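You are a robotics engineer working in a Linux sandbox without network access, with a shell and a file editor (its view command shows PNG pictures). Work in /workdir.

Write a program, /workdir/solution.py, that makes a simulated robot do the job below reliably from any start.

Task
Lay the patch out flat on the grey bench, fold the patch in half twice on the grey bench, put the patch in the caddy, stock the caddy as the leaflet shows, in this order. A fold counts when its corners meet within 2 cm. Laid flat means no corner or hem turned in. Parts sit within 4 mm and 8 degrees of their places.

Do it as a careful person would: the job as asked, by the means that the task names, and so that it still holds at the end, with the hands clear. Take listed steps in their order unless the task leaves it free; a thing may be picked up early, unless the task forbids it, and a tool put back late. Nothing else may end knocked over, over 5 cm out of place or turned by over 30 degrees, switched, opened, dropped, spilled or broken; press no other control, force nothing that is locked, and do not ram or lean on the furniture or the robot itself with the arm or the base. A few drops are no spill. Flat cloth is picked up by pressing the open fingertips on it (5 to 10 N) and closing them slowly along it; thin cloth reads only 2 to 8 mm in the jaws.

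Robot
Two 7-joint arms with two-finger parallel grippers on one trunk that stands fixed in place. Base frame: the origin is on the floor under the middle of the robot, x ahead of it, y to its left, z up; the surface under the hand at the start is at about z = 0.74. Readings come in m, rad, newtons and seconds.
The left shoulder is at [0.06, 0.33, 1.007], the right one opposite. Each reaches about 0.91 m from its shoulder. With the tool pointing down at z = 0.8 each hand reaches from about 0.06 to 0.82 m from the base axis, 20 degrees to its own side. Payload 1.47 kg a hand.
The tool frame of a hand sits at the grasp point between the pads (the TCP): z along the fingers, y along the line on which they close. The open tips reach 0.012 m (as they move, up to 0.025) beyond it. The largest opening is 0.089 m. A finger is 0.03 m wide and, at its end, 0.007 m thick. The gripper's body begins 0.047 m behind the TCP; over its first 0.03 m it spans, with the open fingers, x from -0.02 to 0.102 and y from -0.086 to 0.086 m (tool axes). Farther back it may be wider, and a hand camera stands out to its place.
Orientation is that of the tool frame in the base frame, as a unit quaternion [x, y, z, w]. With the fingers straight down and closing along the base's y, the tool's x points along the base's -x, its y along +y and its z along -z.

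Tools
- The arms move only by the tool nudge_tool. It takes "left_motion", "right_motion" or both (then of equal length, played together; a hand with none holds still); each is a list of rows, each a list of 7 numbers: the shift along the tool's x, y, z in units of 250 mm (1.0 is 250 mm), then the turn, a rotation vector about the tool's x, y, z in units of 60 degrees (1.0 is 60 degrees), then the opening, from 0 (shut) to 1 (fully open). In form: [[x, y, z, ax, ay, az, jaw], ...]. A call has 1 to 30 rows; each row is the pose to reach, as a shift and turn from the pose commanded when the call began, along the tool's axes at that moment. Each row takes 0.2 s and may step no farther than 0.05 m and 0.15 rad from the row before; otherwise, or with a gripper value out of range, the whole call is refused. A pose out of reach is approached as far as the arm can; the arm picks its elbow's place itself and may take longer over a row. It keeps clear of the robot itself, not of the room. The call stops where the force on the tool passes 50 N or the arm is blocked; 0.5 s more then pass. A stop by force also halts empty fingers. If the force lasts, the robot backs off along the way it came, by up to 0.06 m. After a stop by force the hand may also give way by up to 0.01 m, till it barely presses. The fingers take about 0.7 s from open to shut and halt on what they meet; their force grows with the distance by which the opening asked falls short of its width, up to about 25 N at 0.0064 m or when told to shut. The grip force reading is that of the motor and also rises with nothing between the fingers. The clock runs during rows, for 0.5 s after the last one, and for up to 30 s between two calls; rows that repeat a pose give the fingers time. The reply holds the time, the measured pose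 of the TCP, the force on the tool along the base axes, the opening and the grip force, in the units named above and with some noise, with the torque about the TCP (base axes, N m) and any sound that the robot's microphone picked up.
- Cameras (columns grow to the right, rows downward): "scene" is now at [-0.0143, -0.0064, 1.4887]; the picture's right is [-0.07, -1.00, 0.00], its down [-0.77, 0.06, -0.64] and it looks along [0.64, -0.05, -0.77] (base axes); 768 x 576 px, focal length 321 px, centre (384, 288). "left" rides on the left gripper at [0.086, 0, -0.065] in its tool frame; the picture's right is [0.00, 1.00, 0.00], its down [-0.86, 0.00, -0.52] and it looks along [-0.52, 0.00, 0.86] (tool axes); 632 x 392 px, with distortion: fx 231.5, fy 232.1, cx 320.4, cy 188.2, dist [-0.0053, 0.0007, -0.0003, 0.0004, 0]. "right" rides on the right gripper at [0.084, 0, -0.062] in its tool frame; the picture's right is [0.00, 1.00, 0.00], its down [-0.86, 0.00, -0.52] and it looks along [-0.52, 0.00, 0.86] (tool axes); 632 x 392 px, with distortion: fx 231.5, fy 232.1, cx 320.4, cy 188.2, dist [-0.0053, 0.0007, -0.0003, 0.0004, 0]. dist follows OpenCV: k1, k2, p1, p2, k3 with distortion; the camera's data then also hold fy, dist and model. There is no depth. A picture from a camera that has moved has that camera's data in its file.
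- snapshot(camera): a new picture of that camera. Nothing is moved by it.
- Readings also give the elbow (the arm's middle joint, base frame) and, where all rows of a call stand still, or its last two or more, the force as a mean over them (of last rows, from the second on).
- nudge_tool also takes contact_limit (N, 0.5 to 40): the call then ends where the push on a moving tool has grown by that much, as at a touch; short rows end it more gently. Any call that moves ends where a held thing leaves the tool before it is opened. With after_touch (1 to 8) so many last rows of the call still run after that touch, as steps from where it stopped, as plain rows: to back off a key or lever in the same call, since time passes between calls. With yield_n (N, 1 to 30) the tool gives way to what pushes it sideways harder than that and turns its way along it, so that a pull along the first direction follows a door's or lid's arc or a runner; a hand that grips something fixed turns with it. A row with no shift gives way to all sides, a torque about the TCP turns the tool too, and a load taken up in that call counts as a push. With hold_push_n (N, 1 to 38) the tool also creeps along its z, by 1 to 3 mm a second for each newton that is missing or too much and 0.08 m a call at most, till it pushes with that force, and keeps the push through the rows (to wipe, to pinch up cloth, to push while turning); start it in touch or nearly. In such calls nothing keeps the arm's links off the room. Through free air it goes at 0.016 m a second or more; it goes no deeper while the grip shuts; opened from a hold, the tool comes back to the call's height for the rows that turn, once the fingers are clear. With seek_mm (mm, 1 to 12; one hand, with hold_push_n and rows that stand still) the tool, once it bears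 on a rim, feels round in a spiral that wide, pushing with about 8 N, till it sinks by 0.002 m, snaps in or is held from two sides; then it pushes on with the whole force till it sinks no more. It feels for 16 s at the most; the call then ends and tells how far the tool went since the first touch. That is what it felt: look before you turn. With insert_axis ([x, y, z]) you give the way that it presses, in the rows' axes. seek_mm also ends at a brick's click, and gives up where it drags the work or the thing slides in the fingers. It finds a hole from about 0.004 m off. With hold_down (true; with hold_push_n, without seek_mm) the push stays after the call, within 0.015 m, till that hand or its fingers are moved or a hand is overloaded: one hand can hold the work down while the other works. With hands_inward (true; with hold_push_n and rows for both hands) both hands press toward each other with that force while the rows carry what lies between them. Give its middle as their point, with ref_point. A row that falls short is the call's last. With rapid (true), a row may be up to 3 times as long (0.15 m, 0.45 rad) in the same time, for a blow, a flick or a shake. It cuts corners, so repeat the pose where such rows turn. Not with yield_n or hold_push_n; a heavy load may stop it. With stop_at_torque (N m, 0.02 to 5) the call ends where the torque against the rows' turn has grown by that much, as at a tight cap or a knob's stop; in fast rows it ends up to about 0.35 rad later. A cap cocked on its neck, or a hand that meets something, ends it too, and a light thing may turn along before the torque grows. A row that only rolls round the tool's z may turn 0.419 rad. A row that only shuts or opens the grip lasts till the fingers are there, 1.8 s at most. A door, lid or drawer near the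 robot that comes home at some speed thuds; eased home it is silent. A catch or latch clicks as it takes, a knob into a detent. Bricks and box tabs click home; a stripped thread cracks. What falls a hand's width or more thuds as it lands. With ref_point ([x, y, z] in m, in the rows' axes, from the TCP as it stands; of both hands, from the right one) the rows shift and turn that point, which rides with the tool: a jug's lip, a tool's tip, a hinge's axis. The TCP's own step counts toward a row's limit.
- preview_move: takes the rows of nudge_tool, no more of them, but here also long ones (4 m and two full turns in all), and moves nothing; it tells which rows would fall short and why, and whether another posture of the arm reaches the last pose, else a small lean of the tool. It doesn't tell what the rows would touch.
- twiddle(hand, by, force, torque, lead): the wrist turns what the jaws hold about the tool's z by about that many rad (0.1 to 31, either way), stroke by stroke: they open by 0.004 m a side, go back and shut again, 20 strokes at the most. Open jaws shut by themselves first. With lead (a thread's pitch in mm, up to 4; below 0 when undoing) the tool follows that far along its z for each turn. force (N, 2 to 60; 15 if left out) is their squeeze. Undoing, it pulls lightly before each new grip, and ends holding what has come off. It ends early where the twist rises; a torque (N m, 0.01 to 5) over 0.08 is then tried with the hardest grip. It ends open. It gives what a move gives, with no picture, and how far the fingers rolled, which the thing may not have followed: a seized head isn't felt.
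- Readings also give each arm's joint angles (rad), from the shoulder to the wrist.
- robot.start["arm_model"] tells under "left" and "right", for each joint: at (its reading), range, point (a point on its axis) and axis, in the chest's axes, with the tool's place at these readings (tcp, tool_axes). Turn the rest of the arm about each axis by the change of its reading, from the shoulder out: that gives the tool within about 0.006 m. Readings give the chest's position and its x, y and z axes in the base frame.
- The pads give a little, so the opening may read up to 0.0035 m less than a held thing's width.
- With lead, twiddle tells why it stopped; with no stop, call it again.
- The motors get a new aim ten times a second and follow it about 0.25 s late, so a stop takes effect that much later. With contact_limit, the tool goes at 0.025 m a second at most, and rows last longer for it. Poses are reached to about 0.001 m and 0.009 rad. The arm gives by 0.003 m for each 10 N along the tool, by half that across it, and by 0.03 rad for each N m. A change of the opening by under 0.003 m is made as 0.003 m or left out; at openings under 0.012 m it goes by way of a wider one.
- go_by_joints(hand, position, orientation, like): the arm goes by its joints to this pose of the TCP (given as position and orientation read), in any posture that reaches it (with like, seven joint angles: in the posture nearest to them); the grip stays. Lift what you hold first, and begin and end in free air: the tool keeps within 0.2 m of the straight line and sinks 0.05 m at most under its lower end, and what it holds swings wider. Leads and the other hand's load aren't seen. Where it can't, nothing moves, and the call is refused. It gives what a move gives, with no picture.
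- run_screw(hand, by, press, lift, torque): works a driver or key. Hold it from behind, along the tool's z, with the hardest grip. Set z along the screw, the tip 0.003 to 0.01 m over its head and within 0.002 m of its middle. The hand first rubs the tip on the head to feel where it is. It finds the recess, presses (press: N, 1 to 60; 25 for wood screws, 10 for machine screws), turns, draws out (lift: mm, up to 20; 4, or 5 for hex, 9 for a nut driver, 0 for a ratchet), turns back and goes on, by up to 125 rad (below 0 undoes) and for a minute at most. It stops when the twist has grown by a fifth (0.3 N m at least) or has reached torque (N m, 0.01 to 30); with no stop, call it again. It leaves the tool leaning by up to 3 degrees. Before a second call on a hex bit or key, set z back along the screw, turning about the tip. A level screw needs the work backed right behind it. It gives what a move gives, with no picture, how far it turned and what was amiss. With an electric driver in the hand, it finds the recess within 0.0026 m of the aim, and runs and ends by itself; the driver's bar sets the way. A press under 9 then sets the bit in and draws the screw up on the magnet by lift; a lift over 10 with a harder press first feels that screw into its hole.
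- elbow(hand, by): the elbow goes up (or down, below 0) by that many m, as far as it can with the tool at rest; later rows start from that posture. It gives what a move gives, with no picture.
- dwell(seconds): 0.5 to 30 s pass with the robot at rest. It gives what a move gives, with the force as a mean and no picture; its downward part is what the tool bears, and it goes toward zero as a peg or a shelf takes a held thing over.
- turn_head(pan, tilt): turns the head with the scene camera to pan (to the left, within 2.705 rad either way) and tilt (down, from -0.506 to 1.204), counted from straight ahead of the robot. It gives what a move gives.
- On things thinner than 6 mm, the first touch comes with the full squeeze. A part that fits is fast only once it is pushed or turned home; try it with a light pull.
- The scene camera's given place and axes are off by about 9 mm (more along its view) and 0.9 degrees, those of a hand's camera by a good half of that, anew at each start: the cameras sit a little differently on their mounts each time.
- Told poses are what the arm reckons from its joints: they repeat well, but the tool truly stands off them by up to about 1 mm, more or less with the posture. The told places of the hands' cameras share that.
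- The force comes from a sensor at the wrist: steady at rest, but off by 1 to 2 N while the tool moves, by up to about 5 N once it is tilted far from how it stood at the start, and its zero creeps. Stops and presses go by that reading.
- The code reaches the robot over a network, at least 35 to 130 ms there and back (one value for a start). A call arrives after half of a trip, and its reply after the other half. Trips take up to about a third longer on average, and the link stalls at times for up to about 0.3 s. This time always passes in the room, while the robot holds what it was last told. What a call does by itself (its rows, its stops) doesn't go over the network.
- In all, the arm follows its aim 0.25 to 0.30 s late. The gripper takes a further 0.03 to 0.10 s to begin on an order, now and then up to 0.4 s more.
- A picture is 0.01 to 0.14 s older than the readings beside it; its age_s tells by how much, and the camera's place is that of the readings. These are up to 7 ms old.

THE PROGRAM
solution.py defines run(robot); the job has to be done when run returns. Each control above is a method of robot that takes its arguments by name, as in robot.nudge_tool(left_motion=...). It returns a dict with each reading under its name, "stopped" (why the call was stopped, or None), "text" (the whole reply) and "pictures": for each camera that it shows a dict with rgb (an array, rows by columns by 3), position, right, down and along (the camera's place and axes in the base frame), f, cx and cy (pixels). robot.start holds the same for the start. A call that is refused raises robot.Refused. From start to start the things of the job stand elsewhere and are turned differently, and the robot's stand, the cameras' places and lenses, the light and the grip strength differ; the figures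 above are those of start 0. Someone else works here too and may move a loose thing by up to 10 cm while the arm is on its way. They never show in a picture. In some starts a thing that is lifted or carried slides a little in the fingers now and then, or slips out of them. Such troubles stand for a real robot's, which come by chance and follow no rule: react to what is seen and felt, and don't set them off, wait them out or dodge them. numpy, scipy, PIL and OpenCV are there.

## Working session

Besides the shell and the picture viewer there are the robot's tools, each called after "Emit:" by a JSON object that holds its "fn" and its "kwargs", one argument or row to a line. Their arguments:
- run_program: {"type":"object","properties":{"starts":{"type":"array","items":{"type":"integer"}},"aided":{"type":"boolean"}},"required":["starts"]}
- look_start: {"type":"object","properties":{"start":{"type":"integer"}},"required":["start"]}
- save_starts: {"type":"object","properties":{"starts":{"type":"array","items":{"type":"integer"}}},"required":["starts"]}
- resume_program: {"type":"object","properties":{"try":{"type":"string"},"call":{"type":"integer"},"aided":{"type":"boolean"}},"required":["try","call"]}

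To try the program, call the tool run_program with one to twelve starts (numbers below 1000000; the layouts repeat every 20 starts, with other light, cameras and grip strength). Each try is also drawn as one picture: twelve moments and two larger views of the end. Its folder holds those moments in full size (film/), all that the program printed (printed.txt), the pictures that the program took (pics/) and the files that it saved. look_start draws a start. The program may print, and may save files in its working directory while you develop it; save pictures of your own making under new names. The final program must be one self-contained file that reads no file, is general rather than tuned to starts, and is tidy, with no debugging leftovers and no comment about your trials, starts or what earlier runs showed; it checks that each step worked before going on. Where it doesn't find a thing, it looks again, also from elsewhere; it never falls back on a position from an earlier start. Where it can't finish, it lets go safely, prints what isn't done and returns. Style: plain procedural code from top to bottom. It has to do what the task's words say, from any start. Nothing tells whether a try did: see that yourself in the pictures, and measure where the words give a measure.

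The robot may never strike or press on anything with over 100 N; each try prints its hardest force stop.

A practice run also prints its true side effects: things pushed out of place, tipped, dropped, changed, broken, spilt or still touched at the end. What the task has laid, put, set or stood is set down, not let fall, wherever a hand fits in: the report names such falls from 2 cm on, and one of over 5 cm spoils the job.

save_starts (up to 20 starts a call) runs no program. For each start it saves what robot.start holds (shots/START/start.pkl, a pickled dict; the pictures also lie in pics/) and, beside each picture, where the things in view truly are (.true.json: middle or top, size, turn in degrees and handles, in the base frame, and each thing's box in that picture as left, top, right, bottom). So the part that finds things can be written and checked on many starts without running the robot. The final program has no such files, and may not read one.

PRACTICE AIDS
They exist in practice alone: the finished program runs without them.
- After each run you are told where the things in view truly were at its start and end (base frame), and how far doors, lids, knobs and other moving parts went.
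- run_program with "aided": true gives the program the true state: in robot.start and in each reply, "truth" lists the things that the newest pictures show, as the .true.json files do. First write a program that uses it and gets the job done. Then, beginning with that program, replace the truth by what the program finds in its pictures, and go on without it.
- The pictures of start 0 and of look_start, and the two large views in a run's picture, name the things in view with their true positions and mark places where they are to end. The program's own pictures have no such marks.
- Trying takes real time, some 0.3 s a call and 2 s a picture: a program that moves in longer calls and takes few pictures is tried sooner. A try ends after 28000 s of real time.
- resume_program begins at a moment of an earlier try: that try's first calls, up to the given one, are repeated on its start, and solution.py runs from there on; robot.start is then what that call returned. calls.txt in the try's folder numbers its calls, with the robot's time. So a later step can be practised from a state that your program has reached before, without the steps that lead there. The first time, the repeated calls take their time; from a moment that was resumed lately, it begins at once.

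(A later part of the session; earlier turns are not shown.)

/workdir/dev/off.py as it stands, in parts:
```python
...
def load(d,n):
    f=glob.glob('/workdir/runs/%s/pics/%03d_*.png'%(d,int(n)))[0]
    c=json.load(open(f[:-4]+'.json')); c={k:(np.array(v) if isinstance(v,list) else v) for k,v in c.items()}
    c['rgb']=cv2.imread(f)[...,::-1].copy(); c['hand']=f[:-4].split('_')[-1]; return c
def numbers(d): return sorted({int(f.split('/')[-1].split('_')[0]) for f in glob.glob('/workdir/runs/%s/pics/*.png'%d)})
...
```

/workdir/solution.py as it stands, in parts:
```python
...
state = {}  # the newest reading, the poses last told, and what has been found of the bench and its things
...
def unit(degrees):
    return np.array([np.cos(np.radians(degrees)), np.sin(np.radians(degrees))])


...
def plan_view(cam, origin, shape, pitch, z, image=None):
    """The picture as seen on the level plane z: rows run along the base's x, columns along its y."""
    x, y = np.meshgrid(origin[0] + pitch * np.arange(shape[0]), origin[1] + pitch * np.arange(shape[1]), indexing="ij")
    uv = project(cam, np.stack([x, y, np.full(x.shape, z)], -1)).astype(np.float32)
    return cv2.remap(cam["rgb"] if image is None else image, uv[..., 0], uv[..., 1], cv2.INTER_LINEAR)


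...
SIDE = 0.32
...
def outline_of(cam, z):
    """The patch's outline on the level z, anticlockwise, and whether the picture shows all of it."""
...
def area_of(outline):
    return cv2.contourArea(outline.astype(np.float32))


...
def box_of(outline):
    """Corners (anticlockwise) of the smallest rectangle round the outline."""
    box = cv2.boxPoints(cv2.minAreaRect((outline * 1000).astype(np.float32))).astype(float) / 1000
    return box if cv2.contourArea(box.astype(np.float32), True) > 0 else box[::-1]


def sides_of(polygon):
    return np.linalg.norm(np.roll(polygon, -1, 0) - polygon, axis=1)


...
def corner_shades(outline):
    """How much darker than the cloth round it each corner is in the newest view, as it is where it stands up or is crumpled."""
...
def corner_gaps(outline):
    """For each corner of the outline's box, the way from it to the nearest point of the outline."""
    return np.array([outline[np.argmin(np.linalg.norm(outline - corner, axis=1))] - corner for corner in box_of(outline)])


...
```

```bash
cd /workdir; cat dev/core.py dev/survey.py dev/off.py
```

```text
import numpy as np
import cv2
from scipy import ndimage, optimize, sparse, spatial
from scipy.spatial.transform import Rotation

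SHOULDER = {"left": np.array([0.06, 0.33]), "right": np.array([0.06, -0.33])}
JAW_MAX = 0.0887
SHOULDER_Z = 1.007
GIVE_UP_AT = 3600  # seconds on the robot's clock, after which a patch that won't lie flat is left

state = {}  # the newest reading, the poses last told, and what has been found of the bench and its things


def unit(degrees):
    return np.array([np.cos(np.radians(degrees)), np.sin(np.radians(degrees))])


def bearing(v):
    return np.degrees(np.arctan2(v[1], v[0]))


def wrap(degrees, period=360.0):
    return (degrees + period / 2) % period - period / 2


def pose(xy, z, heading, jaw, lean=(0.0, 0.0)):
    """A hand's pose: TCP, heading of the camera side, lean of the fingers (degrees), opening (m)."""
    return np.array([xy[0], xy[1], z, heading, lean[0], lean[1], jaw], float)


def rotation(p):
    tip = Rotation.from_rotvec([p[5], -p[4], 0.0], degrees=True)
    return tip * Rotation.from_euler("xz", [180.0, p[3]], degrees=True)


def azimuth(hand, xy):
    return bearing(np.asarray(xy[:2]) - SHOULDER[hand])


def measured(hand):
    """The pose that the hand reads, with the opening that it was last told."""
    reading, told = state["reading"], state["pose"][hand]
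    turn = Rotation.from_quat(reading[hand + "_orientation"])
    z = turn.apply([0, 0, 1.0])
    lean = np.degrees(np.arccos(np.clip(-z[2], -1, 1))) * z[:2] / max(np.hypot(z[0], z[1]), 1e-9)
    x = (Rotation.from_rotvec([-lean[1], lean[0], 0.0], degrees=True) * turn).apply([1.0, 0, 0])
    return np.array([*reading[hand + "_position"], told[3] + wrap(bearing(x) - told[3]), *lean, told[6]])


def begin(robot):
    """Notes how the hands stand at the start. The last joint tells how far each has turned round."""
    state.update(reading=robot.start, pose={}, bench_z=0.74, obstacles=[], mistaken=[], held_x=0.0, surveys=0,
                 mount={camera: np.zeros(6) for camera in ("left", "right", "scene")})
    state['truth'] = robot.start.get('truth')  #D
    for hand, sign in (("left", -1), ("right", 1)):
        place, roll = robot.start[hand + "_position"], np.degrees(robot.start[hand + "_joint angles"][6])
        state["pose"][hand] = pose(place, 0, azimuth(hand, place) - sign * roll, robot.start[hand + "_gripper_width"])
        if robot.start[hand + '_grip_force'] > 10: state['pose'][hand][6] = 0.0  #D
        state["pose"][hand] = measured(hand)


def changed(p, **new):
    q = p.copy()
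    places = {"xy": slice(0, 2), "z": 2, "heading": 3, "lean": slice(4, 6), "jaw": 6}
    for name, value in new.items():
        q[places[name]] = value
    return q


def rows_for(hand, poses):
    here = measured(hand)
    back = rotation(here).inv()
    return [[*(back.apply(p[:3] - here[:3]) / 0.25), *((back * rotation(p)).as_rotvec(degrees=True) / 60),
             float(np.clip(p[6] / JAW_MAX, 0, 1))] for p in poses]


def move(robot, paths, step=0.045, turn=0.135, **options):
    """Takes one hand or both through their lists of poses. True if they got there."""
    paths = {hand: [measured(hand)] + list(path) for hand, path in paths.items()}
    fine = {hand: [] for hand in paths}
    for k in range(1, len(next(iter(paths.values())))):
        count = 1
        for path in paths.values():
            d = path[k] - path[k - 1]
            angle = np.radians(np.hypot(d[4], d[5]) + abs(d[3]))
            count = max(count, int(np.ceil(max(np.linalg.norm(d[:3]) / step, angle / turn))))
        for hand, path in paths.items():
            fine[hand] += [path[k - 1] + (path[k] - path[k - 1]) * (i + 1) / count for i in range(count)]
    total = len(next(iter(fine.values())))
    for first in range(0, total, 30):
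        rows = {hand + "_motion": rows_for(hand, poses[first:first + 30]) for hand, poses in fine.items()}
        state["reading"] = robot.nudge_tool(**rows, **options)
        for hand, poses in fine.items():
            state["pose"][hand] = poses[first:first + 30][-1]
        trace(paths); cap()  #D
        if state["reading"]["stopped"] or "out of reach" in state["reading"]["text"]:
            return False
    return True


def tips_beyond_tcp(jaw):
    return np.sqrt(0.0547 ** 2 - (jaw / 2 - 0.0085) ** 2) - 0.0295


def easy_joints(hand, p):
    """Joint angles near to those that hold a pose with the elbow up and the wrist's turn in mid range."""
    sign, az = -1 if hand == "left" else 1, azimuth(hand, p)
    return [sign * float(np.radians(az)), -0.1, 0.0, 1.95, 0.0, 1.3, -sign * float(np.radians(p[3] - az))]


def settle_posture(robot, hand, p):
    """Goes by the joints to a pose, in the easy posture."""
    try:
        state["reading"] = robot.go_by_joints(hand=hand, position=p[:3].tolist(), orientation=rotation(p).as_quat().tolist(),
                                              like=easy_joints(hand, p))
        state["pose"][hand] = changed(p, jaw=state["pose"][hand][6])
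        trace([hand])  #D
    except robot.Refused:
        log('REFUSED', hand)  #D
        move(robot, {hand: [p]})


def tidy_posture(robot, hand):
    """Brings the elbow back up where it has swung far to a side."""
    p, joints = state["pose"][hand], state["reading"][hand + "_joint angles"]
    if abs(joints[0] - easy_joints(hand, p)[0]) > 0.6 or abs(joints[2]) > 0.6:
        settle_posture(robot, hand, p)


def project(cam, points):
    d = np.asarray(points, float) - cam["position"]
    depth = np.maximum(d @ cam["along"], 1e-3)
    x, y = d @ cam["right"] / depth, d @ cam["down"] / depth
    if "dist" in cam:
        k1, k2, p1, p2, _ = cam["dist"]
        r2 = np.minimum(x * x + y * y, 4.0)
        gain = 1 + k1 * r2 + k2 * r2 * r2
        x, y = (x * gain + 2 * p1 * x * y + p2 * (r2 + 2 * x * x), y * gain + 2 * p2 * x * y + p1 * (r2 + 2 * y * y))
    return np.stack([cam["cx"] + cam["f"] * x, cam["cy"] + cam.get("fy", cam["f"]) * y], -1)


def plan_view(cam, origin, shape, pitch, z, image=None):
    """The picture as seen on the level plane z: rows run along the base's x, columns along its y."""
    x, y = np.meshgrid(origin[0] + pitch * np.arange(shape[0]), origin[1] + pitch * np.arange(shape[1]), indexing="ij")
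    uv = project(cam, np.stack([x, y, np.full(x.shape, z)], -1)).astype(np.float32)
    return cv2.remap(cam["rgb"] if image is None else image, uv[..., 0], uv[..., 1], cv2.INTER_LINEAR)


def snapshot(robot, camera):
    reply = robot.snapshot(camera=camera)
    state["truth"] = reply.get("truth")  #D
    return remounted(reply["pictures"][camera], state["mount"][camera])


def wrist_span(hand, p):
    """How far the wrist stands from the shoulder at this pose."""
    z = rotation(p).apply([0, 0, 1.0])
    v = p[:3] - 0.247 * z - [*SHOULDER[hand], SHOULDER_Z]
    return np.hypot(v @ z, np.linalg.norm(np.cross(v, z)) - 0.076)


def brushes_parts(p):
    """Whether the gripper's body would touch the top of a part that stands on the bench."""
    for place, radius, top in state["obstacles"]:
        x, y, z = rotation(p).inv().apply([*place, state["bench_z"] + top] - p[:3])
        if -0.03 - radius < x < 0.11 + radius and abs(y) < 0.09 + radius and z < -0.04:
            return True
    return False


def tips_at(hand, xy, height, heading, jaw, lean=(0.0, 0.0), level=False):
    """The pose with the fingertips over xy, so high above the bench. The hand leans as far as its reach and the parts
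    ask; with level, only in the way that keeps both tips equally high."""
    out, best = unit(heading if level else azimuth(hand, xy)), None
    most = 16 if height < 0.1 else 36
    for extra in sorted(range(-60, 62, 2), key=abs):
        p = pose(xy, state["bench_z"] + height, heading, jaw, np.asarray(lean) + extra * out)
        x, y, z = rotation(p).as_matrix().T
        p[:3] -= tips_beyond_tcp(jaw) * z
        p[2] += 0.015 * abs(x[2]) + (jaw / 2 + 0.007) * abs(y[2])
        cramped = 0.27 - np.linalg.norm((p[:3] - 0.247 * z)[:2] - SHOULDER[hand])
        fault = 10 * max(wrist_span(hand, p) - 0.632, 0) + max(cramped, 0) + 0.05 * brushes_parts(p) + (-x[2] > np.sin(np.radians(most)))
        if best is None or fault < best[0] - 0.002:
            best = fault, p
        if fault == 0:
            break
    return best[1]


def look(robot, hand, p):
    """Takes the hand to a pose, lets it come to rest and takes a picture."""
    move(robot, {hand: [p, p, p]})
    return snapshot(robot, hand)


PLAN_ORIGIN, PLAN_SHAPE, PLAN_PITCH = np.array([0.1, -0.85]), (480, 800), 0.002
CADDY_SIZE, TRAY_SIZE, TRAY_MIDDLE = (0.2994, 0.266), (0.22, 0.25), (-0.032, 0.0)
RACK_TOP, RACK_LINE = 0.024, 0.1136
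REST = {"left": pose([0.35, 0.55], 1.06, 0, JAW_MAX), "right": pose([0.33, -0.42], 1.05, 20, JAW_MAX)}

# In the leaflet's order. rim, cap: radius and depth of the round top; mark: the height of the telling colour; least:
# the share of the views that must show it; cover: the share of its top that must show its colour once it sits;
# seat: the place along the rack, from the caddy's middle; socket: the width of a round hole there.
PARTS = {
    "eyelet tin": dict(width=0.033, height=0.041, rim=0.0168, cap=0.002, mark=0.012, least=0.08, cover=0.4, seat=0.1096, socket=0.0355),
    "needle case": dict(width=0.022, height=0.062, rim=0.0105, cap=0.02, mark=0.061, least=0.55, cover=0.3, seat=0.0725, socket=0.0215),
    "twine spool": dict(width=0.027, height=0.056, rim=0.0136, cap=0.003, mark=0.02, least=0.1, cover=0.4, seat=0.0381, socket=0.0295),
    "beeswax block": dict(width=0.028, height=0.042, rim=None, cap=0.0, mark=0.041, least=0.25, cover=0.4, seat=0.0041, socket=None),
    "pole splint": dict(width=0.016, height=0.066, rim=0.0055, cap=0.0, mark=0.066, least=0.4, cover=0.07, seat=-0.0254, socket=0.0177),
    "seam sealer bottle": dict(width=0.024, height=0.07, rim=0.0071, cap=0.013, mark=0.069, least=0.2, cover=0.15, seat=-0.0565,
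                               socket=0.0257),
    "patch tape roll": dict(width=0.044, height=0.03, rim=0.0125, cap=0.0, mark=0.029, least=0.15, cover=0.25, seat=-0.1026, socket=None),
}


def coloured(cam, name):
    """The pixels that have the telling colour of a thing."""
    if "tones" not in cam:
        cam["tones"] = tones(cam["rgb"])
    a, b, light = cam["tones"]
    return {
        "bench": lambda: (np.abs(a) < 0.045) & (np.abs(b) < 0.07) & (light > -0.5) & (light < 0.25),
        "metal": lambda: (np.abs(a) < 0.12) & (np.abs(b) < 0.18),
        "bright": lambda: (np.abs(a) < 0.1) & (np.abs(b) < 0.15) & (cv2.morphologyEx(light, cv2.MORPH_TOPHAT, np.ones((27, 27))) > 0.2),
        "patch": lambda: (a > 0.03) & (a < 0.25) & (a + b > 0.26),
        "caddy": lambda: (a < -0.12) & (a > -0.4) & (b > 0.2) & (b < 0.65),
        "eyelet tin": lambda: (a > 0.15) & (b < -0.25),
        "needle case": lambda: (a < -0.25) & (a + b < 0.04) & (b > 0.12) & (b < 0.48) & (a > -0.6),
        "twine spool": lambda: (a < -0.7) & (b < 0.4),
        "beeswax block": lambda: (a > -0.36) & (b > 0.68),
        "pole splint": lambda: (np.abs(a) < 0.2) & (a + b < 0.25) & (cv2.morphologyEx(light, cv2.MORPH_BLACKHAT, np.ones((17, 17))) > 0.45),
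        "seam sealer bottle": lambda: (a > 0.3) & (b > 0.15),
        "patch tape roll": lambda: (a < -0.42) & (b > 0.44) & (a + b > 0),
    }[name]()


def votes(cams, names, height):
    """For each cell of the plan on a level, how many views show one of these colours there, and how many see the cell."""
    count = np.zeros((*PLAN_SHAPE, 2), np.float32)
    for cam in cams:
        seen = ~hidden_pixels(cam)
        layers = np.dstack([seen & np.any([coloured(cam, name) for name in names], 0), seen]).astype(np.float32)
        count += plan_view(cam, PLAN_ORIGIN, PLAN_SHAPE, PLAN_PITCH, state["bench_z"] + height, layers)
    return count[..., 0], count[..., 1]


def share(cams, names, height):
    shown, seen = votes(cams, names, height)
    return shown / np.maximum(seen, min(len(cams), 3))


def circle(radius, height, depth=0.0, centre=(0.0, 0.0), count=36):
    """Points of an edge: place, normal, height, and how much lower the outline runs where that side faces the camera."""
    return np.array([[*(centre + radius * unit(way)), *unit(way), height, depth] for way in np.arange(count) * 360 / count])


def rectangle(size, height, depth=0.0, centre=(0.0, 0.0), count=9):
    return np.array([[*(centre + np.array(size) / 2 * (unit(way) + t * unit(way + 90))), *unit(way), height, depth]
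                     for way in (0, 90, 180, 270) for t in np.linspace(-0.85, 0.85, count)])


def contrast(cams, edges, level, places):
    """How clearly the views show the edges of a thing that stands on a level, for each of the places (x, y, turn)."""
    spin, total, count = np.exp(1j * np.radians(places[:, 2:])), 0.0, 0.0
    points, normals = edges[:, :2] @ [1, 1j] * spin + places[:, :2] @ [[1], [1j]], edges[:, 2:4] @ [1, 1j] * spin
    for cam in cams:
        if "smooth" not in cam:
            smooth = cv2.GaussianBlur(cam["rgb"].astype(np.float32), (0, 0), 0.6)
            cam["smooth"] = np.dstack([smooth / np.median(smooth), ~hidden_pixels(cam)]).astype(np.float32)
        facing = ((cam["position"][:2] @ [1, 1j] - points) / normals).real > 0
        z = state["bench_z"] + level + edges[:, 4] - facing * edges[:, 5]
        pixel = np.hypot(np.abs(points - cam["position"][:2] @ [1, 1j]), cam["position"][2] - z) / cam["f"]
        sides = []
        for side in (points - pixel * normals, points + pixel * normals):
            uv = project(cam, np.dstack([side.real, side.imag, z])).astype(np.float32)
            sides.append(cv2.remap(cam["smooth"], uv[..., 0], uv[..., 1], cv2.INTER_CUBIC))
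        seen, step = sides[0][..., 3] * sides[1][..., 3] > 0.9, np.linalg.norm((sides[0] - sides[1])[..., :3], axis=2)
        total, count = total + np.sum(seen * step / (step + 0.3), 1), count + np.sum(seen, 1)
    return total / np.maximum(count, 0.6 * len(edges))


def fit_edges(cams, edges, level, guess, reach, swing=0.0):
    """The place near a guess at which the edges show best, and how well they do."""
    best, steps = np.array(guess, float), max(4, int(reach / 0.0012))
    for _ in range(4):
        shifts = np.linspace(-reach, reach, 2 * steps + 1)
        places = best + np.stack(np.meshgrid(shifts, shifts, np.unique(np.linspace(-swing, swing, 9))), -1).reshape(-1, 3)
        scores = contrast(cams, edges, level, places)
        best, reach, swing, steps = places[np.argmax(scores)], 1.2 * reach / steps, 0.3 * swing, 3
    return best, scores.max()


def top_edges(name):
    part = PARTS[name]
    return circle(part["rim"], part["height"], part["cap"]) if part["rim"] else rectangle((0.0275, 0.0195), part["height"])


def mean_round(cams, images, xy, height, reach):
    """The mean of one image for each view, round a point."""
    return np.mean([plan_view(cam, xy - reach, (9, 9), reach / 4, state["bench_z"] + height, image.astype(np.float32))
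                    for cam, image in zip(cams, images)])


def standing_on(cams, name, free, level):
    """The places on a level where a part may stand, each with how well its colour and its edges show."""
    part, found = PARTS[name], []
    shown = ndimage.gaussian_filter(share(cams, [name], level + part["mark"]), 0.25 * part["width"] / PLAN_PITCH) * free
    peaks = np.argwhere((shown == ndimage.maximum_filter(shown, 15)) & (shown > part["least"]))
    for cell in sorted(peaks, key=lambda cell: -shown[tuple(cell)])[:12]:
        guess, reach = [*(PLAN_ORIGIN + PLAN_PITCH * cell), 0], 0.45 * part["width"] + 0.2 * (part["height"] - part["mark"])
        place, clear = fit_edges(cams, top_edges(name), level, guess, reach, 0 if part["rim"] else 80)
        found.append(dict(place=place, level=level, lying=False, across=part["width"], edges=top_edges(name),
                          shown=shown[tuple(cell)], clear=clear))
    return found


def top_sign(cam, name):
    """An image of what a part has more of at its top than at its foot."""
    telling = coloured(cam, name)
    return {"eyelet tin": ~telling, "seam sealer bottle": telling}.get(name, telling * (cam["tones"][2] + 3))


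def lying_on(cams, name, free, level):
    """The same for a part that lies on its side. Its turn is the bearing from its foot to its top."""
    part, found = PARTS[name], []
    grid, signs = PLAN_PITCH * np.moveaxis(np.indices((41, 41)) - 20, 0, -1), [top_sign(cam, name) for cam in cams]
    for across, top in [(part["width"], part["width"] / 2)] if part["rim"] else [(0.028, 0.02), (0.02, 0.028)]:
        colours = {"pole splint": ["bright"], "seam sealer bottle": ["bright", name]}.get(name, [name])
        shown = share(cams, colours, level + top + 0.004)
        bars = [(np.abs(grid @ unit(turn)) < part["height"] / 2) & (np.abs(grid @ unit(turn + 90)) < across / 2)
                for turn in range(0, 180, 15)]
        shown = np.array([cv2.filter2D(shown, -1, bar / bar.sum()) * free for bar in bars])
        for _ in range(5):
            if shown.max() < 0.2:
                break
            k, row, column = np.unravel_index(np.argmax(shown), shown.shape)
            edges = rectangle((part["height"], across), top)
            place, clear = fit_edges(cams, edges, level, [*(PLAN_ORIGIN + PLAN_PITCH * np.array([row, column])), 15 * k], 0.008, 15)
            ends = [mean_round(cams, signs, place[:2] + way * 0.4 * part["height"] * unit(place[2]), level + 1.4 * top, 0.006)
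                    for way in (1, -1)]
            place[2] += 180 * (ends[0] < ends[1])
            found.append(dict(place=place, level=level, lying=True, across=across, edges=edges, shown=shown.max(), clear=clear))
            shown[:, max(row - 12, 0):row + 13, max(column - 12, 0):column + 13] = 0
    return found


def footprint(name, found):
    """Points along the middle of a part, on the plan."""
    if not found["lying"]:
        return [found["place"][:2]]
    return found["place"][:2] + np.outer([-0.5, 0, 0.5], (PARTS[name]["height"] - found["across"] / 2) * unit(found["place"][2]))


def likeliest(found, least):
    return max((f for f in found if f["clear"] > least), key=lambda f: min(f["shown"], 0.5) * f["clear"] ** 3, default=None)


def find_parts(cams, names):
    """Finds the loose parts: first those that stand plainly on the bench, then those that fell over or into the caddy."""
    cells, parts = plan_places(), {}
    along, across = ((cells - state["caddy"][:2]) @ unit(state["caddy"][2] + way) for way in (0, 90))
    bench = (np.abs(along) > 0.152) | (np.abs(across) > 0.135)
    tray, rack = ~bench & (along < 0.075), ~bench & (along > 0.075)
    ahead, aside = np.moveaxis(cells - [state["front"], state["left"]], -1, 0)
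    free = (ahead > 0) & (ahead < 0.5) & (aside < 0) & (aside > -1.24) & (np.linalg.norm(cells - SHOULDER["right"], axis=2) < 0.74)
    by_leaflet = np.isfinite(spatial.KDTree(state["leaflet"]).query(cells, distance_upper_bound=0.035)[0])
    for place in [seat_of(name) for name in set(PARTS) - set(names)] + state["mistaken"]:
        free &= np.linalg.norm(cells - place, axis=2) > 0.024
    for fallen in (False, True):
        for name in sorted(set(names) - set(parts), key=lambda name: (name == "pole splint", name == "needle case", name)):
            if fallen:
                best = likeliest([found for search in (standing_on, lying_on) for level, where in
                                  ((0, bench & ~by_leaflet), (0.006, ~bench), (0.016, tray), (RACK_TOP, rack))
                                  for found in search(cams, name, free & where, level)], 0.4)
            else:
                best = likeliest(standing_on(cams, name, free & bench, 0), 0.55)
            if best:
                parts[name] = best
                for point in footprint(name, best):
                    free &= np.linalg.norm(cells - point, axis=2) > best["across"] / 2 + 0.007
    return parts


def plan_places():
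    return PLAN_ORIGIN + PLAN_PITCH * np.moveaxis(np.indices(PLAN_SHAPE), 0, -1)


def find_bench(cams):
    """Notes the bench's front and left edge, and the ground that the leaflet covers."""
    cells = plan_places()
    x, y = np.moveaxis(cells, -1, 0)
    bench = largest_blob(ndimage.binary_opening(share(cams, ["bench", "patch"], 0) > 0.6, iterations=4))
    guess = np.median(x[np.argmax(bench[:, bench.any(0)], 0), 0])
    edge = np.array([[0, along, 1, 0, 0, 0] for along in np.linspace(0.0, 0.4, 60)])
    state["front"], state["left"] = fit_edges(cams, edge, 0, [guess, 0, 0], 0.006)[0][0] + 0.0045, y[bench].max()
    blocked = (np.abs(x - state["front"] - 0.48) < 0.11) & (np.abs(state["left"] - y - 0.7) < 0.4)
    blocked = ndimage.binary_opening(blocked & (votes(cams, ["bench", "patch"], 0)[0] < 0.5), iterations=6)
    state["leaflet"] = cells[::5, ::5][blocked[::5, ::5]]


def seat_edges(name):
    part, centre = PARTS[name], (RACK_LINE, PARTS[name]["seat"])
    if name == "patch tape roll":
        return circle(0.011, 0.044, 0.0, centre, 24)
    return circle(part["socket"] / 2, RACK_TOP, 0, centre, 24) if part["rim"] else rectangle((0.03, 0.022), RACK_TOP, 0, centre, 6)


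def caddy_edges(empty):
    """The caddy's outline, its tray's and the seats of the parts that are not in it yet."""
    walls = [rectangle(CADDY_SIZE, RACK_TOP, RACK_TOP, count=15), rectangle(TRAY_SIZE, RACK_TOP, 0, TRAY_MIDDLE, 12)]
    return np.vstack(walls + [seat_edges(name) for name in empty])


def find_caddy(cams, names):
    wood = ndimage.binary_closing(share(cams, ["caddy"], RACK_TOP) > 0.7, iterations=3)
    wood = ndimage.binary_opening(ndimage.binary_fill_holes(wood), iterations=8)
    box = box_of(plan_places()[largest_blob(wood)])
    return fit_edges(cams, caddy_edges(names), 0, [*box.mean(0), wrap(bearing(box[1] - box[0]), 90)], 0.01, 2)


def tour(robot, hand):
    """Pictures of the bench from several sides, and from other places in each survey."""
    stops = {"left": [((0.32, 0.28), 1.1, -20, 30), ((0.5, 0.3), 1.04, -80, 30), ((0.45, 0.1), 1.05, -150, 15),
                      ((0.32, -0.05), 1.0, -30, 35), ((0.4, 0.0), 1.07, 60, 10), ((0.45, 0.12), 0.98, 0, 40)],
             "right": [((0.08, -0.9), 1.08, 0, 25), ((0.16, -0.87), 1.02, 80, 25), ((0.2, -0.82), 1.04, 150, 15),
                       ((0.12, -0.68), 1.0, 20, 15), ((0.14, -0.67), 1.04, -70, 20), ((0.06, -0.72), 0.96, 0, 40)]}[hand]
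    origin = np.array([state["front"], state["left"]]) if hand == "right" else np.zeros(2)
    origin += 0.03 * min(state["surveys"], 1) * unit(110 * state["surveys"] - 70)
    return [look(robot, hand, pose(origin + xy, z, heading, JAW_MAX, lean * unit(heading))) for xy, z, heading, lean in stops]


def rest(robot, hand):
    """Raises a hand and takes it aside."""
    if measured(hand)[2] < 1.0:
        move(robot, {hand: [changed(measured(hand), z=1.0)]})
    settle_posture(robot, hand, REST[hand])


def look_round(robot, calibrate=False):
    """Pictures of the whole bench from both hands. The first time, they also calibrate the hands' cameras."""
    cams = []
    rest(robot, "right")
    settle_posture(robot, "left", pose([0.35, 0.25], 1.08, 0, JAW_MAX))
    for hand in ("left", "right"):
        views = tour(robot, hand)
        for cam in views: keep('cal' + hand[0].upper() if calibrate else 'lost', cam); watch()  #D
        if calibrate:
            state["mount"][hand] = mount_error(views)
            views = [remounted(cam, state["mount"][hand]) for cam in views]
        cams += views
        if calibrate:
            find_bench(cams)
        rest(robot, hand)
    return cams


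def survey(robot, names, calibrate=False):
    """Notes where the caddy and these loose parts stand. Gives the pictures."""
    cams = look_round(robot, calibrate)
    state["caddy"] = find_caddy(cams, names)[0]
    state["parts"] = find_parts(cams, names)
    state["surveys"] += 1
    log('SURVEY', state['front'], state['caddy'].round(4), *[(k[:6], v['place'].round(3).tolist(), v['level'], v['lying']) for k, v in state['parts'].items()])  #D
    return cams


def note_free_bench():
    """Notes the parts as obstacles, and from where on to the left the bench is free."""
    state["obstacles"] = [(found["place"][:2], PARTS[name]["width"] / 2, PARTS[name]["height"]) for name, found in state["parts"].items()]
    ends = [place[1] + (0.07 if top > 0.06 else 0.055) for place, _, top in state["obstacles"]]
    limit = max(ends + [state["leaflet"][:, 1].max(initial=0) + 0.05, 0.0])
    state["limit"] = max(limit, min(limit + 0.02, 0.08))
import sys,glob,json,time,cv2,numpy as np
def load(d,n):
    f=glob.glob('/workdir/runs/%s/pics/%03d_*.png'%(d,int(n)))[0]
    c=json.load(open(f[:-4]+'.json')); c={k:(np.array(v) if isinstance(v,list) else v) for k,v in c.items()}
    c['rgb']=cv2.imread(f)[...,::-1].copy(); c['hand']=f[:-4].split('_')[-1]; return c
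def numbers(d): return sorted({int(f.split('/')[-1].split('_')[0]) for f in glob.glob('/workdir/runs/%s/pics/*.png'%d)})
def setup(d):
    state.update(bench_z=.74,obstacles=[],mistaken=[],surveys=0,mount={})
    ns=numbers(d)[1:13]; cams=[]
    for hand,k in (('left',ns[:6]),('right',ns[6:])):
        v=[load(d,n) for n in k]; state['mount'][hand]=mount_error(v); cams+=[remounted(c,state['mount'][hand]) for c in v]; find_bench(cams)
    state['caddy']=find_caddy(cams,PARTS)[0]; return cams
def get(d,n):
    c=load(d,n); return remounted(c,state['mount'].get(c['hand'],np.zeros(6)))
```

```bash
cd /workdir; cat /tmp/t2.py; cat dev/final.py; ls runs | tail -30; nproc
```

```text
exec(open('/workdir/solution.py').read()); exec(open('/workdir/dev/off.py').read())
import os
state['bench_z']=.74
rows=[]
for d in sys.argv[1:]:
    N=numbers(d)[13:]; last=None; lefts=[]
    for n in N:
        f=glob.glob('/workdir/runs/%s/pics/%03d_*.json'%(d,n))[0]; c=json.load(open(f))
        if 'right' in f.split('/')[-1] and abs(c['position'][2]-1.072)<.012 and c['along'][2]<-.97 and c['position'][1]<-.22 and last is None: last=n
        if 'left' in f.split('/')[-1] and c['position'][2]>1.2 and c['along'][2]<-.95 and last is None: lefts.append(n)
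    ims=[]
    for n in lefts[-6:]+[last]:
        c=load(d,n); z=.755 if n==last else .745; o=outline_of(c,z)[0]; k=(o.min(0)+o.max(0))/2; r=np.ptp(o,axis=0).max()/2+.04
        im=plan_view(c,k-r,(270,270),2*r/270,z)[::-1,::-1,::-1].copy(); im=np.clip(im*1.5,0,255).astype(np.uint8); cv2.putText(im,d[-3:]+':%d'%n,(5,20),0,.6,(0,0,255),2); ims.append(im)
    rows.append(np.hstack(ims))
cv2.imwrite('/tmp/b.png',np.vstack(rows))
import re, ast, builtins
HEAD='''"""Lays the patch flat, folds it twice, puts it in the caddy and stocks the caddy's rack.

Lengths are in metres, angles in degrees and places in the base frame. Each step is checked by sight or by touch,
and done again where it failed.
"""
'''
SECT=[('core','Moving the hands'),('calib','Calibrating the cameras'),('cloth','Seeing the patch'),('survey','Finding the bench, the caddy and the parts'),
      ('hands','Laying the patch flat'),('folds','Folding the patch and putting it in the caddy'),('stock','Stocking the caddy'),('main','The job')]
out=''
for f,title in SECT:
    s=''.join(l for l in open('/workdir/dev/%s.py'%f) if not l.rstrip().endswith('#D')).strip('\n')
    if f=='core':
        k=s.index('def unit'); out+=HEAD+s[:k].rstrip('\n')+'\n'; s=s[k:]
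    out+='\n\n# ---- %s ----\n\n'%title+s+'\n'
out=re.sub(r'\n{4,}','\n\n\n',out)
open('/workdir/solution.py','w').write(out)
t=ast.parse(out)
top={n.name for n in t.body if isinstance(n,ast.FunctionDef)}
defs=[n.name for n in t.body if isinstance(n,ast.FunctionDef)]
print('dups',{d for d in defs if defs.count(d)>1})
glob=set(top)
for n in t.body:
    if isinstance(n,ast.Assign): glob|={x.id for tg in n.targets for x in ast.walk(tg) if isinstance(x,ast.Name)}
    if isinstance(n,(ast.Import,ast.ImportFrom)): glob|={(a.asname or a.name) for a in n.names}
used={x.id for x in ast.walk(t) if isinstance(x,ast.Name) and isinstance(x.ctx,ast.Load)}
print('unused',glob-used-{'run'})
for n in t.body:
    if isinstance(n,ast.FunctionDef):
        st={x.id for x in ast.walk(n) if isinstance(x,ast.Name) and isinstance(x.ctx,ast.Store)}|{x.arg for x in ast.walk(n) if isinstance(x,ast.arg)}|{x.name for x in ast.walk(n) if isinstance(x,(ast.FunctionDef,ast.ExceptHandler))}
        ld={x.id for x in ast.walk(n) if isinstance(x,ast.Name) and isinstance(x.ctx,ast.Load)}
        u=ld-st-glob-set(dir(builtins))
        if u: print('undefined',n.name,u)
        if st-ld-{'_',n.name}: print('unused local',n.name,st-ld-{'_',n.name})
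        if (st-{n.name})&top: print('shadows',n.name,(st-{n.name})&top)
print(len(out.split('\n')),'lines; longest',max(map(len,out.split('\n'))), [w for w in ('truth','open(','pickle','#D') if w in out])
054_start209
054_start210
054_start214
054_start215
054_start216
054_start219
055_start220
055_start223
055_start227
055_start228
055_start229
055_start231
055_start232
055_start233
055_start234
055_start235
055_start237
055_start238
056_start240
056_start241
056_start242
056_start244
056_start245
056_start246
056_start249
056_start250
056_start251
056_start253
056_start256
056_start259
2
```

```bash
cd /workdir; cat > /tmp/t5.py <<'E'
exec(open('/workdir/solution.py').read()); exec(open('/workdir/dev/off.py').read())
import os
state['bench_z']=.74
ims=[]
for d in sorted(x for x in os.listdir('runs') if x[:3] in('055','056')):
    N=numbers(d)[13:]; last=None; lefts=[]
    for n in N:
        f=glob.glob('/workdir/runs/%s/pics/%03d_*.json'%(d,n))[0]; c=json.load(open(f))
        if 'right' in f.split('/')[-1] and abs(c['position'][2]-1.072)<.012 and c['along'][2]<-.97 and c['position'][1]<-.22 and last is None: last=n
        if 'left' in f.split('/')[-1] and c['position'][2]>1.2 and c['along'][2]<-.95 and last is None: lefts.append(n)
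    p=outline_of(load(d,lefts[-1]),.743)[0]
    c=load(d,last); o=outline_of(c,.755)[0]; state['view']=c; state['bench_z']=.752
    ps=np.sort(sides_of(box_of(p))[:2]); s=np.sort(sides_of(box_of(o))[:2])
    g=np.linalg.norm(corner_gaps(o),axis=1); g=np.roll(g,-np.argmin(box_of(o)@unit(45)))
    print(d,(1000*ps).round(),(1000*(s-ps)).round(),(1000*g).round(),corner_shades(o).round(2),round(area_of(o)/area_of(p),3)); state['bench_z']=.74
    k=(o.min(0)+o.max(0))/2; r=.11
    im=plan_view(c,k-r,(260,260),2*r/260,.755)[::-1,::-1,::-1].copy(); im=np.clip(im*1.6,0,255).astype(np.uint8); cv2.putText(im,d[-3:],(5,20),0,.6,(0,0,255),2); ims.append(im)
cv2.imwrite('/tmp/b.png',np.vstack([np.hstack(ims[k:k+6]) for k in range(0,24,6)]))
E
python3 /tmp/t5.py
```

```text
055_start220 [158. 173.] [-2. -4.] [ 7.  2.  5. 11.] [0.07 0.03 0.   0.17] 0.95
055_start223 [163. 168.] [-1. -2.] [6. 4. 3. 6.] [0.06 0.04 0.04 0.06] 0.971
055_start227 [153. 168.] [2. 1.] [4. 4. 3. 4.] [0.12 0.03 0.02 0.05] 1.037
055_start228 [163. 169.] [-5. -6.] [7. 4. 3. 4.] [0.07 0.02 0.03 0.04] 0.95
055_start229 [157. 172.] [-5. -7.] [8. 3. 3. 6.] [0.17 0.01 0.01 0.06] 0.937
055_start231 [155. 168.] [-0. -1.] [3. 4. 3. 4.] [0.06 0.04 0.03 0.02] 1.024
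055_start232 [157. 169.] [3. 6.] [5. 3. 6. 8.] [0.04 0.06 0.03 0.05] 1.101
055_start233 [155. 168.] [2. 2.] [6. 5. 4. 3.] [0.23 0.03 0.02 0.02] 1.041
055_start234 [156. 159.] [4. 7.] [10.  4.  3.  5.] [0.08 0.05 0.02 0.06] 1.04
055_start235 [160. 170.] [-2. -3.] [ 4.  2.  5. 11.] [0.09 0.07 0.03 0.01] 0.99
055_start237 [167. 171.] [-7. -6.] [ 4.  3.  7. 13.] [ 0.03  0.02  0.02 -0.01] 0.926
055_start238 [162. 172.] [0. 3.] [5. 4. 4. 5.] [0.05 0.03 0.02 0.03] 1.047
056_start240 [157. 168.] [-4. -3.] [6. 4. 5. 2.] [0.06 0.03 0.03 0.05] 0.953
056_start241 [161. 166.] [-2. -3.] [11.  5.  5. 18.] [0.2  0.01 0.02 0.16] 0.921
056_start242 [154. 167.] [-2. -1.] [7. 4. 4. 3.] [0.07 0.05 0.06 0.04] 0.986
056_start244 [167. 174.] [ -8. -10.] [ 5.  3.  5. 11.] [ 0.08  0.03  0.01 -0.01] 0.916
056_start245 [161. 167.] [-4. -6.] [ 7.  4.  4. 12.] [ 0.19  0.06  0.01 -0.  ] 0.953
056_start246 [155. 180.] [ -3. -12.] [9. 5. 5. 7.] [0.13 0.02 0.02 0.04] 0.95
056_start249 [156. 171.] [2. 2.] [7. 3. 4. 4.] [0.07 0.02 0.01 0.07] 1.029
056_start250 [165. 168.] [-10.  -7.] [ 6.  4.  6. 12.] [0.06 0.01 0.04 0.01] 0.899
056_start251 [157. 170.] [2. 1.] [4. 4. 3. 4.] [0.1  0.01 0.02 0.04] 1.036
056_start253 [160. 162.] [-1.  1.] [8. 3. 4. 6.] [0.07 0.02 0.02 0.05] 0.992
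056_start256 [158. 173.] [-1.  0.] [7. 3. 3. 4.] [0.07 0.05 0.03 0.05] 1.014
056_start259 [154. 169.] [ 1. -1.] [3. 3. 3. 3.] [0.07 0.06 0.04 0.04] 1.003
```

View /tmp/b.png

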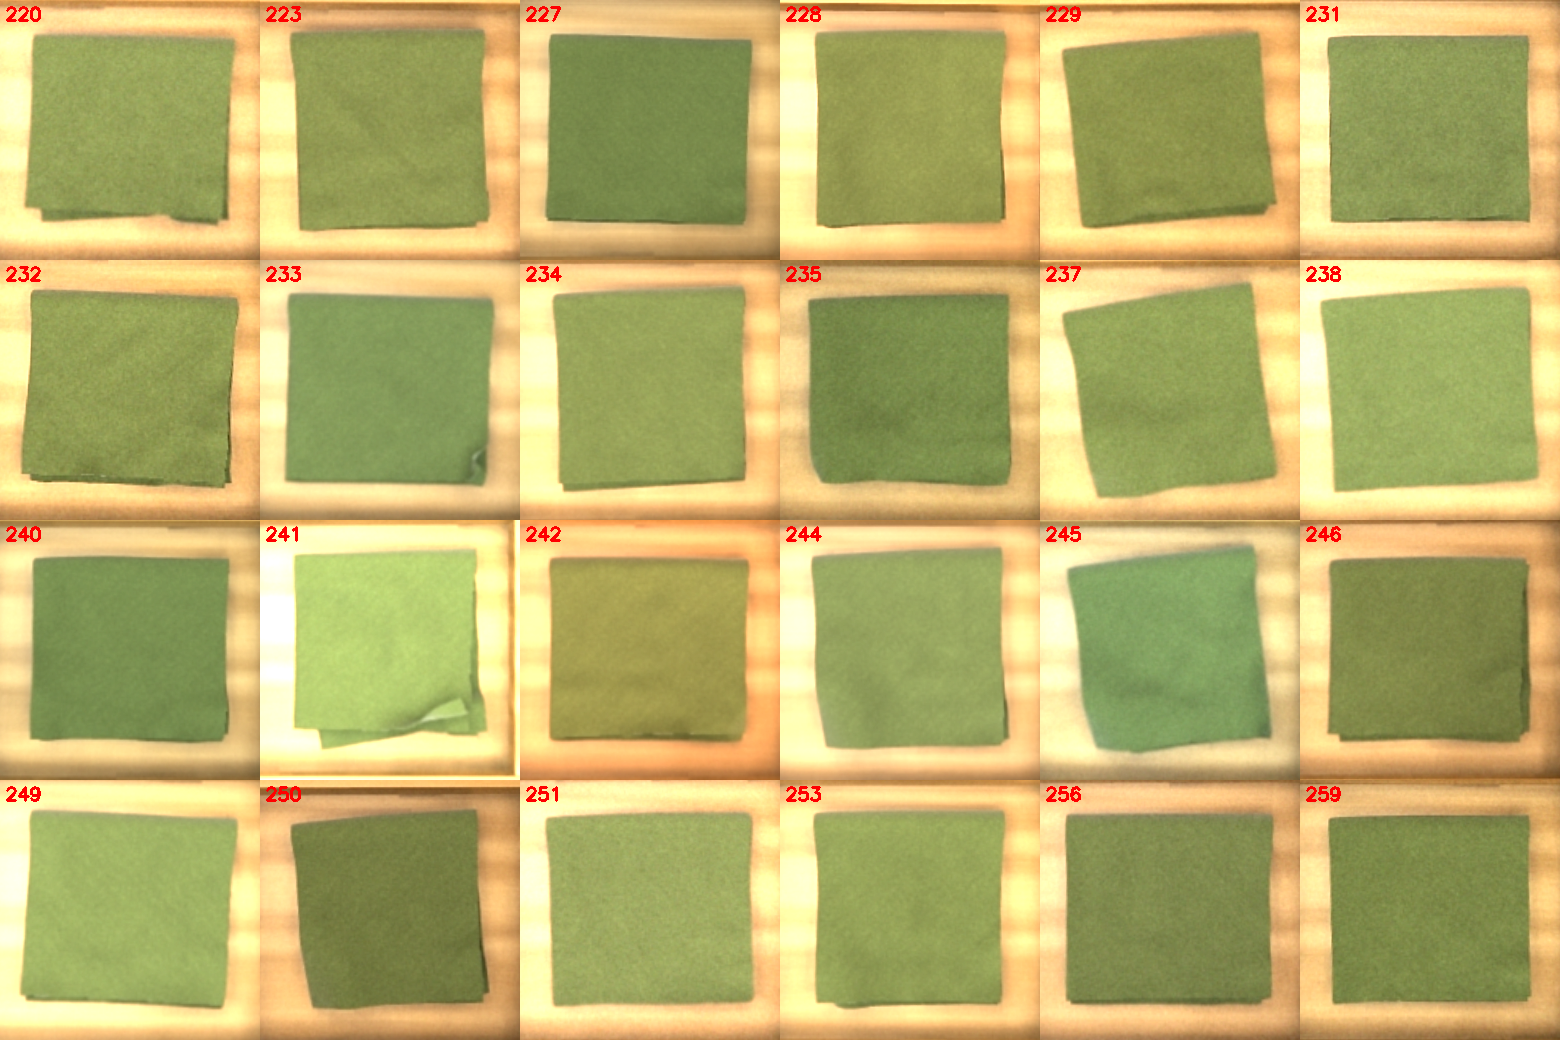

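```bash
cd /workdir; cat > /tmp/t6.py <<'E'
exec(open('/workdir/solution.py').read()); exec(open('/workdir/dev/off.py').read())
import os
state['bench_z']=.74
for d in sorted(x for x in os.listdir('runs') if x[:3] in('055','056')):
    N=numbers(d)[13:]; last=None; lefts=[]
    for n in N:
        f=glob.glob('/workdir/runs/%s/pics/%03d_*.json'%(d,n))[0]; c=json.load(open(f))
        if 'right' in f.split('/')[-1] and abs(c['position'][2]-1.072)<.012 and c['along'][2]<-.97 and c['position'][1]<-.22 and last is None: last=n
        if 'left' in f.split('/')[-1] and c['position'][2]>1.2 and c['along'][2]<-.95 and last is None: lefts.append(n)
    out=[]; flat=None
    for n in lefts[-9:]:
        c=load(d,n); o,whole=outline_of(c,.743); state['view']=c
        a=area_of(o)/SIDE**2
        if not whole: continue
        if a>.93: 
            g=np.linalg.norm(corner_gaps(o),axis=1); g=np.roll(g,-np.argmin(box_of(o)@unit(45)))
            flat=(corner_shades(o).round(2),(1000*g).round()); out=[]
        elif a<.3: out.append(round(float(corner_shades(o)[0]),2))
    print(d,flat,out)
E
python3 /tmp/t6.py
```

```text
055_start220 (array([0.06, 0.04, 0.05, 0.03]), array([7., 5., 7., 3.])) [0.09, 0.04]
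055_start223 (array([0.25, 0.02, 0.02, 0.1 ]), array([9., 4., 9., 4.])) [0.11, 0.08]
055_start227 (array([0.02, 0.15, 0.04, 0.03]), array([ 5., 10.,  5.,  4.])) [0.09, 0.05, 0.03]
055_start228 (array([0.02, 0.04, 0.04, 0.05]), array([4., 8., 8., 6.])) [0.05, 0.08, 0.08]
055_start229 (array([0.05, 0.3 , 0.03, 0.05]), array([ 5., 15.,  4.,  4.])) [0.2, 0.18, 0.25]
055_start231 (array([0.03, 0.05, 0.03, 0.1 ]), array([5., 8., 4., 9.])) [0.04, 0.03, 0.03]
055_start232 (array([0.07, 0.07, 0.03, 0.04]), array([6., 4., 3., 8.])) [0.08, 0.07, 0.14, 0.04]
055_start233 (array([0.05, 0.04, 0.04, 0.3 ]), array([4., 7., 4., 7.])) [0.29, 0.31, 0.2]
055_start234 (array([0.06, 0.03, 0.04, 0.17]), array([4., 4., 6., 7.])) [0.13, 0.08]
055_start235 (array([0.16, 0.03, 0.04, 0.04]), array([ 4., 10.,  4., 10.])) [0.03, 0.07, 0.03]
055_start237 (array([0.03, 0.06, 0.05, 0.14]), array([4., 5., 5., 6.])) [-0.0, 0.02]
055_start238 (array([0.12, 0.02, 0.03, 0.06]), array([ 6.,  4.,  3., 10.])) [0.05, 0.06, 0.19]
056_start240 (array([0.03, 0.02, 0.03, 0.05]), array([6., 4., 4., 6.])) [0.05, 0.02]
056_start241 (array([0.05, 0.03, 0.02, 0.18]), array([ 5.,  8.,  6., 12.])) [0.12, 0.16]
056_start242 (array([0.11, 0.03, 0.06, 0.04]), array([5., 8., 6., 8.])) [0.12, 0.08, 0.03]
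056_start244 (array([0.05, 0.04, 0.02, 0.04]), array([4., 9., 4., 4.])) [0.04, 0.03, 0.03]
056_start245 (array([0.04, 0.07, 0.01, 0.23]), array([5., 8., 7., 9.])) [0.18, 0.21]
056_start246 (array([0.19, 0.05, 0.02, 0.06]), array([ 7.,  8.,  3., 10.])) [0.07, 0.13, 0.15]
056_start249 (array([0.03, 0.04, 0.05, 0.08]), array([5., 6., 5., 5.])) [0.05, 0.05, 0.13, 0.03]
056_start250 (array([0.06, 0.13, 0.03, 0.07]), array([4., 6., 5., 6.])) [0.05, 0.04]
056_start251 (array([0.02, 0.04, 0.04, 0.06]), array([6., 5., 7., 9.])) [0.06, 0.04, 0.07]
056_start253 (array([0.04, 0.23, 0.02, 0.02]), array([6., 9., 4., 5.])) [0.05, 0.01]
056_start256 (array([0.07, 0.04, 0.04, 0.04]), array([6., 3., 9., 5.])) [0.08, 0.06, 0.06]
056_start259 (array([0.07, 0.06, 0.02, 0.06]), array([6., 6., 3., 5.])) [0.07, 0.02]
```

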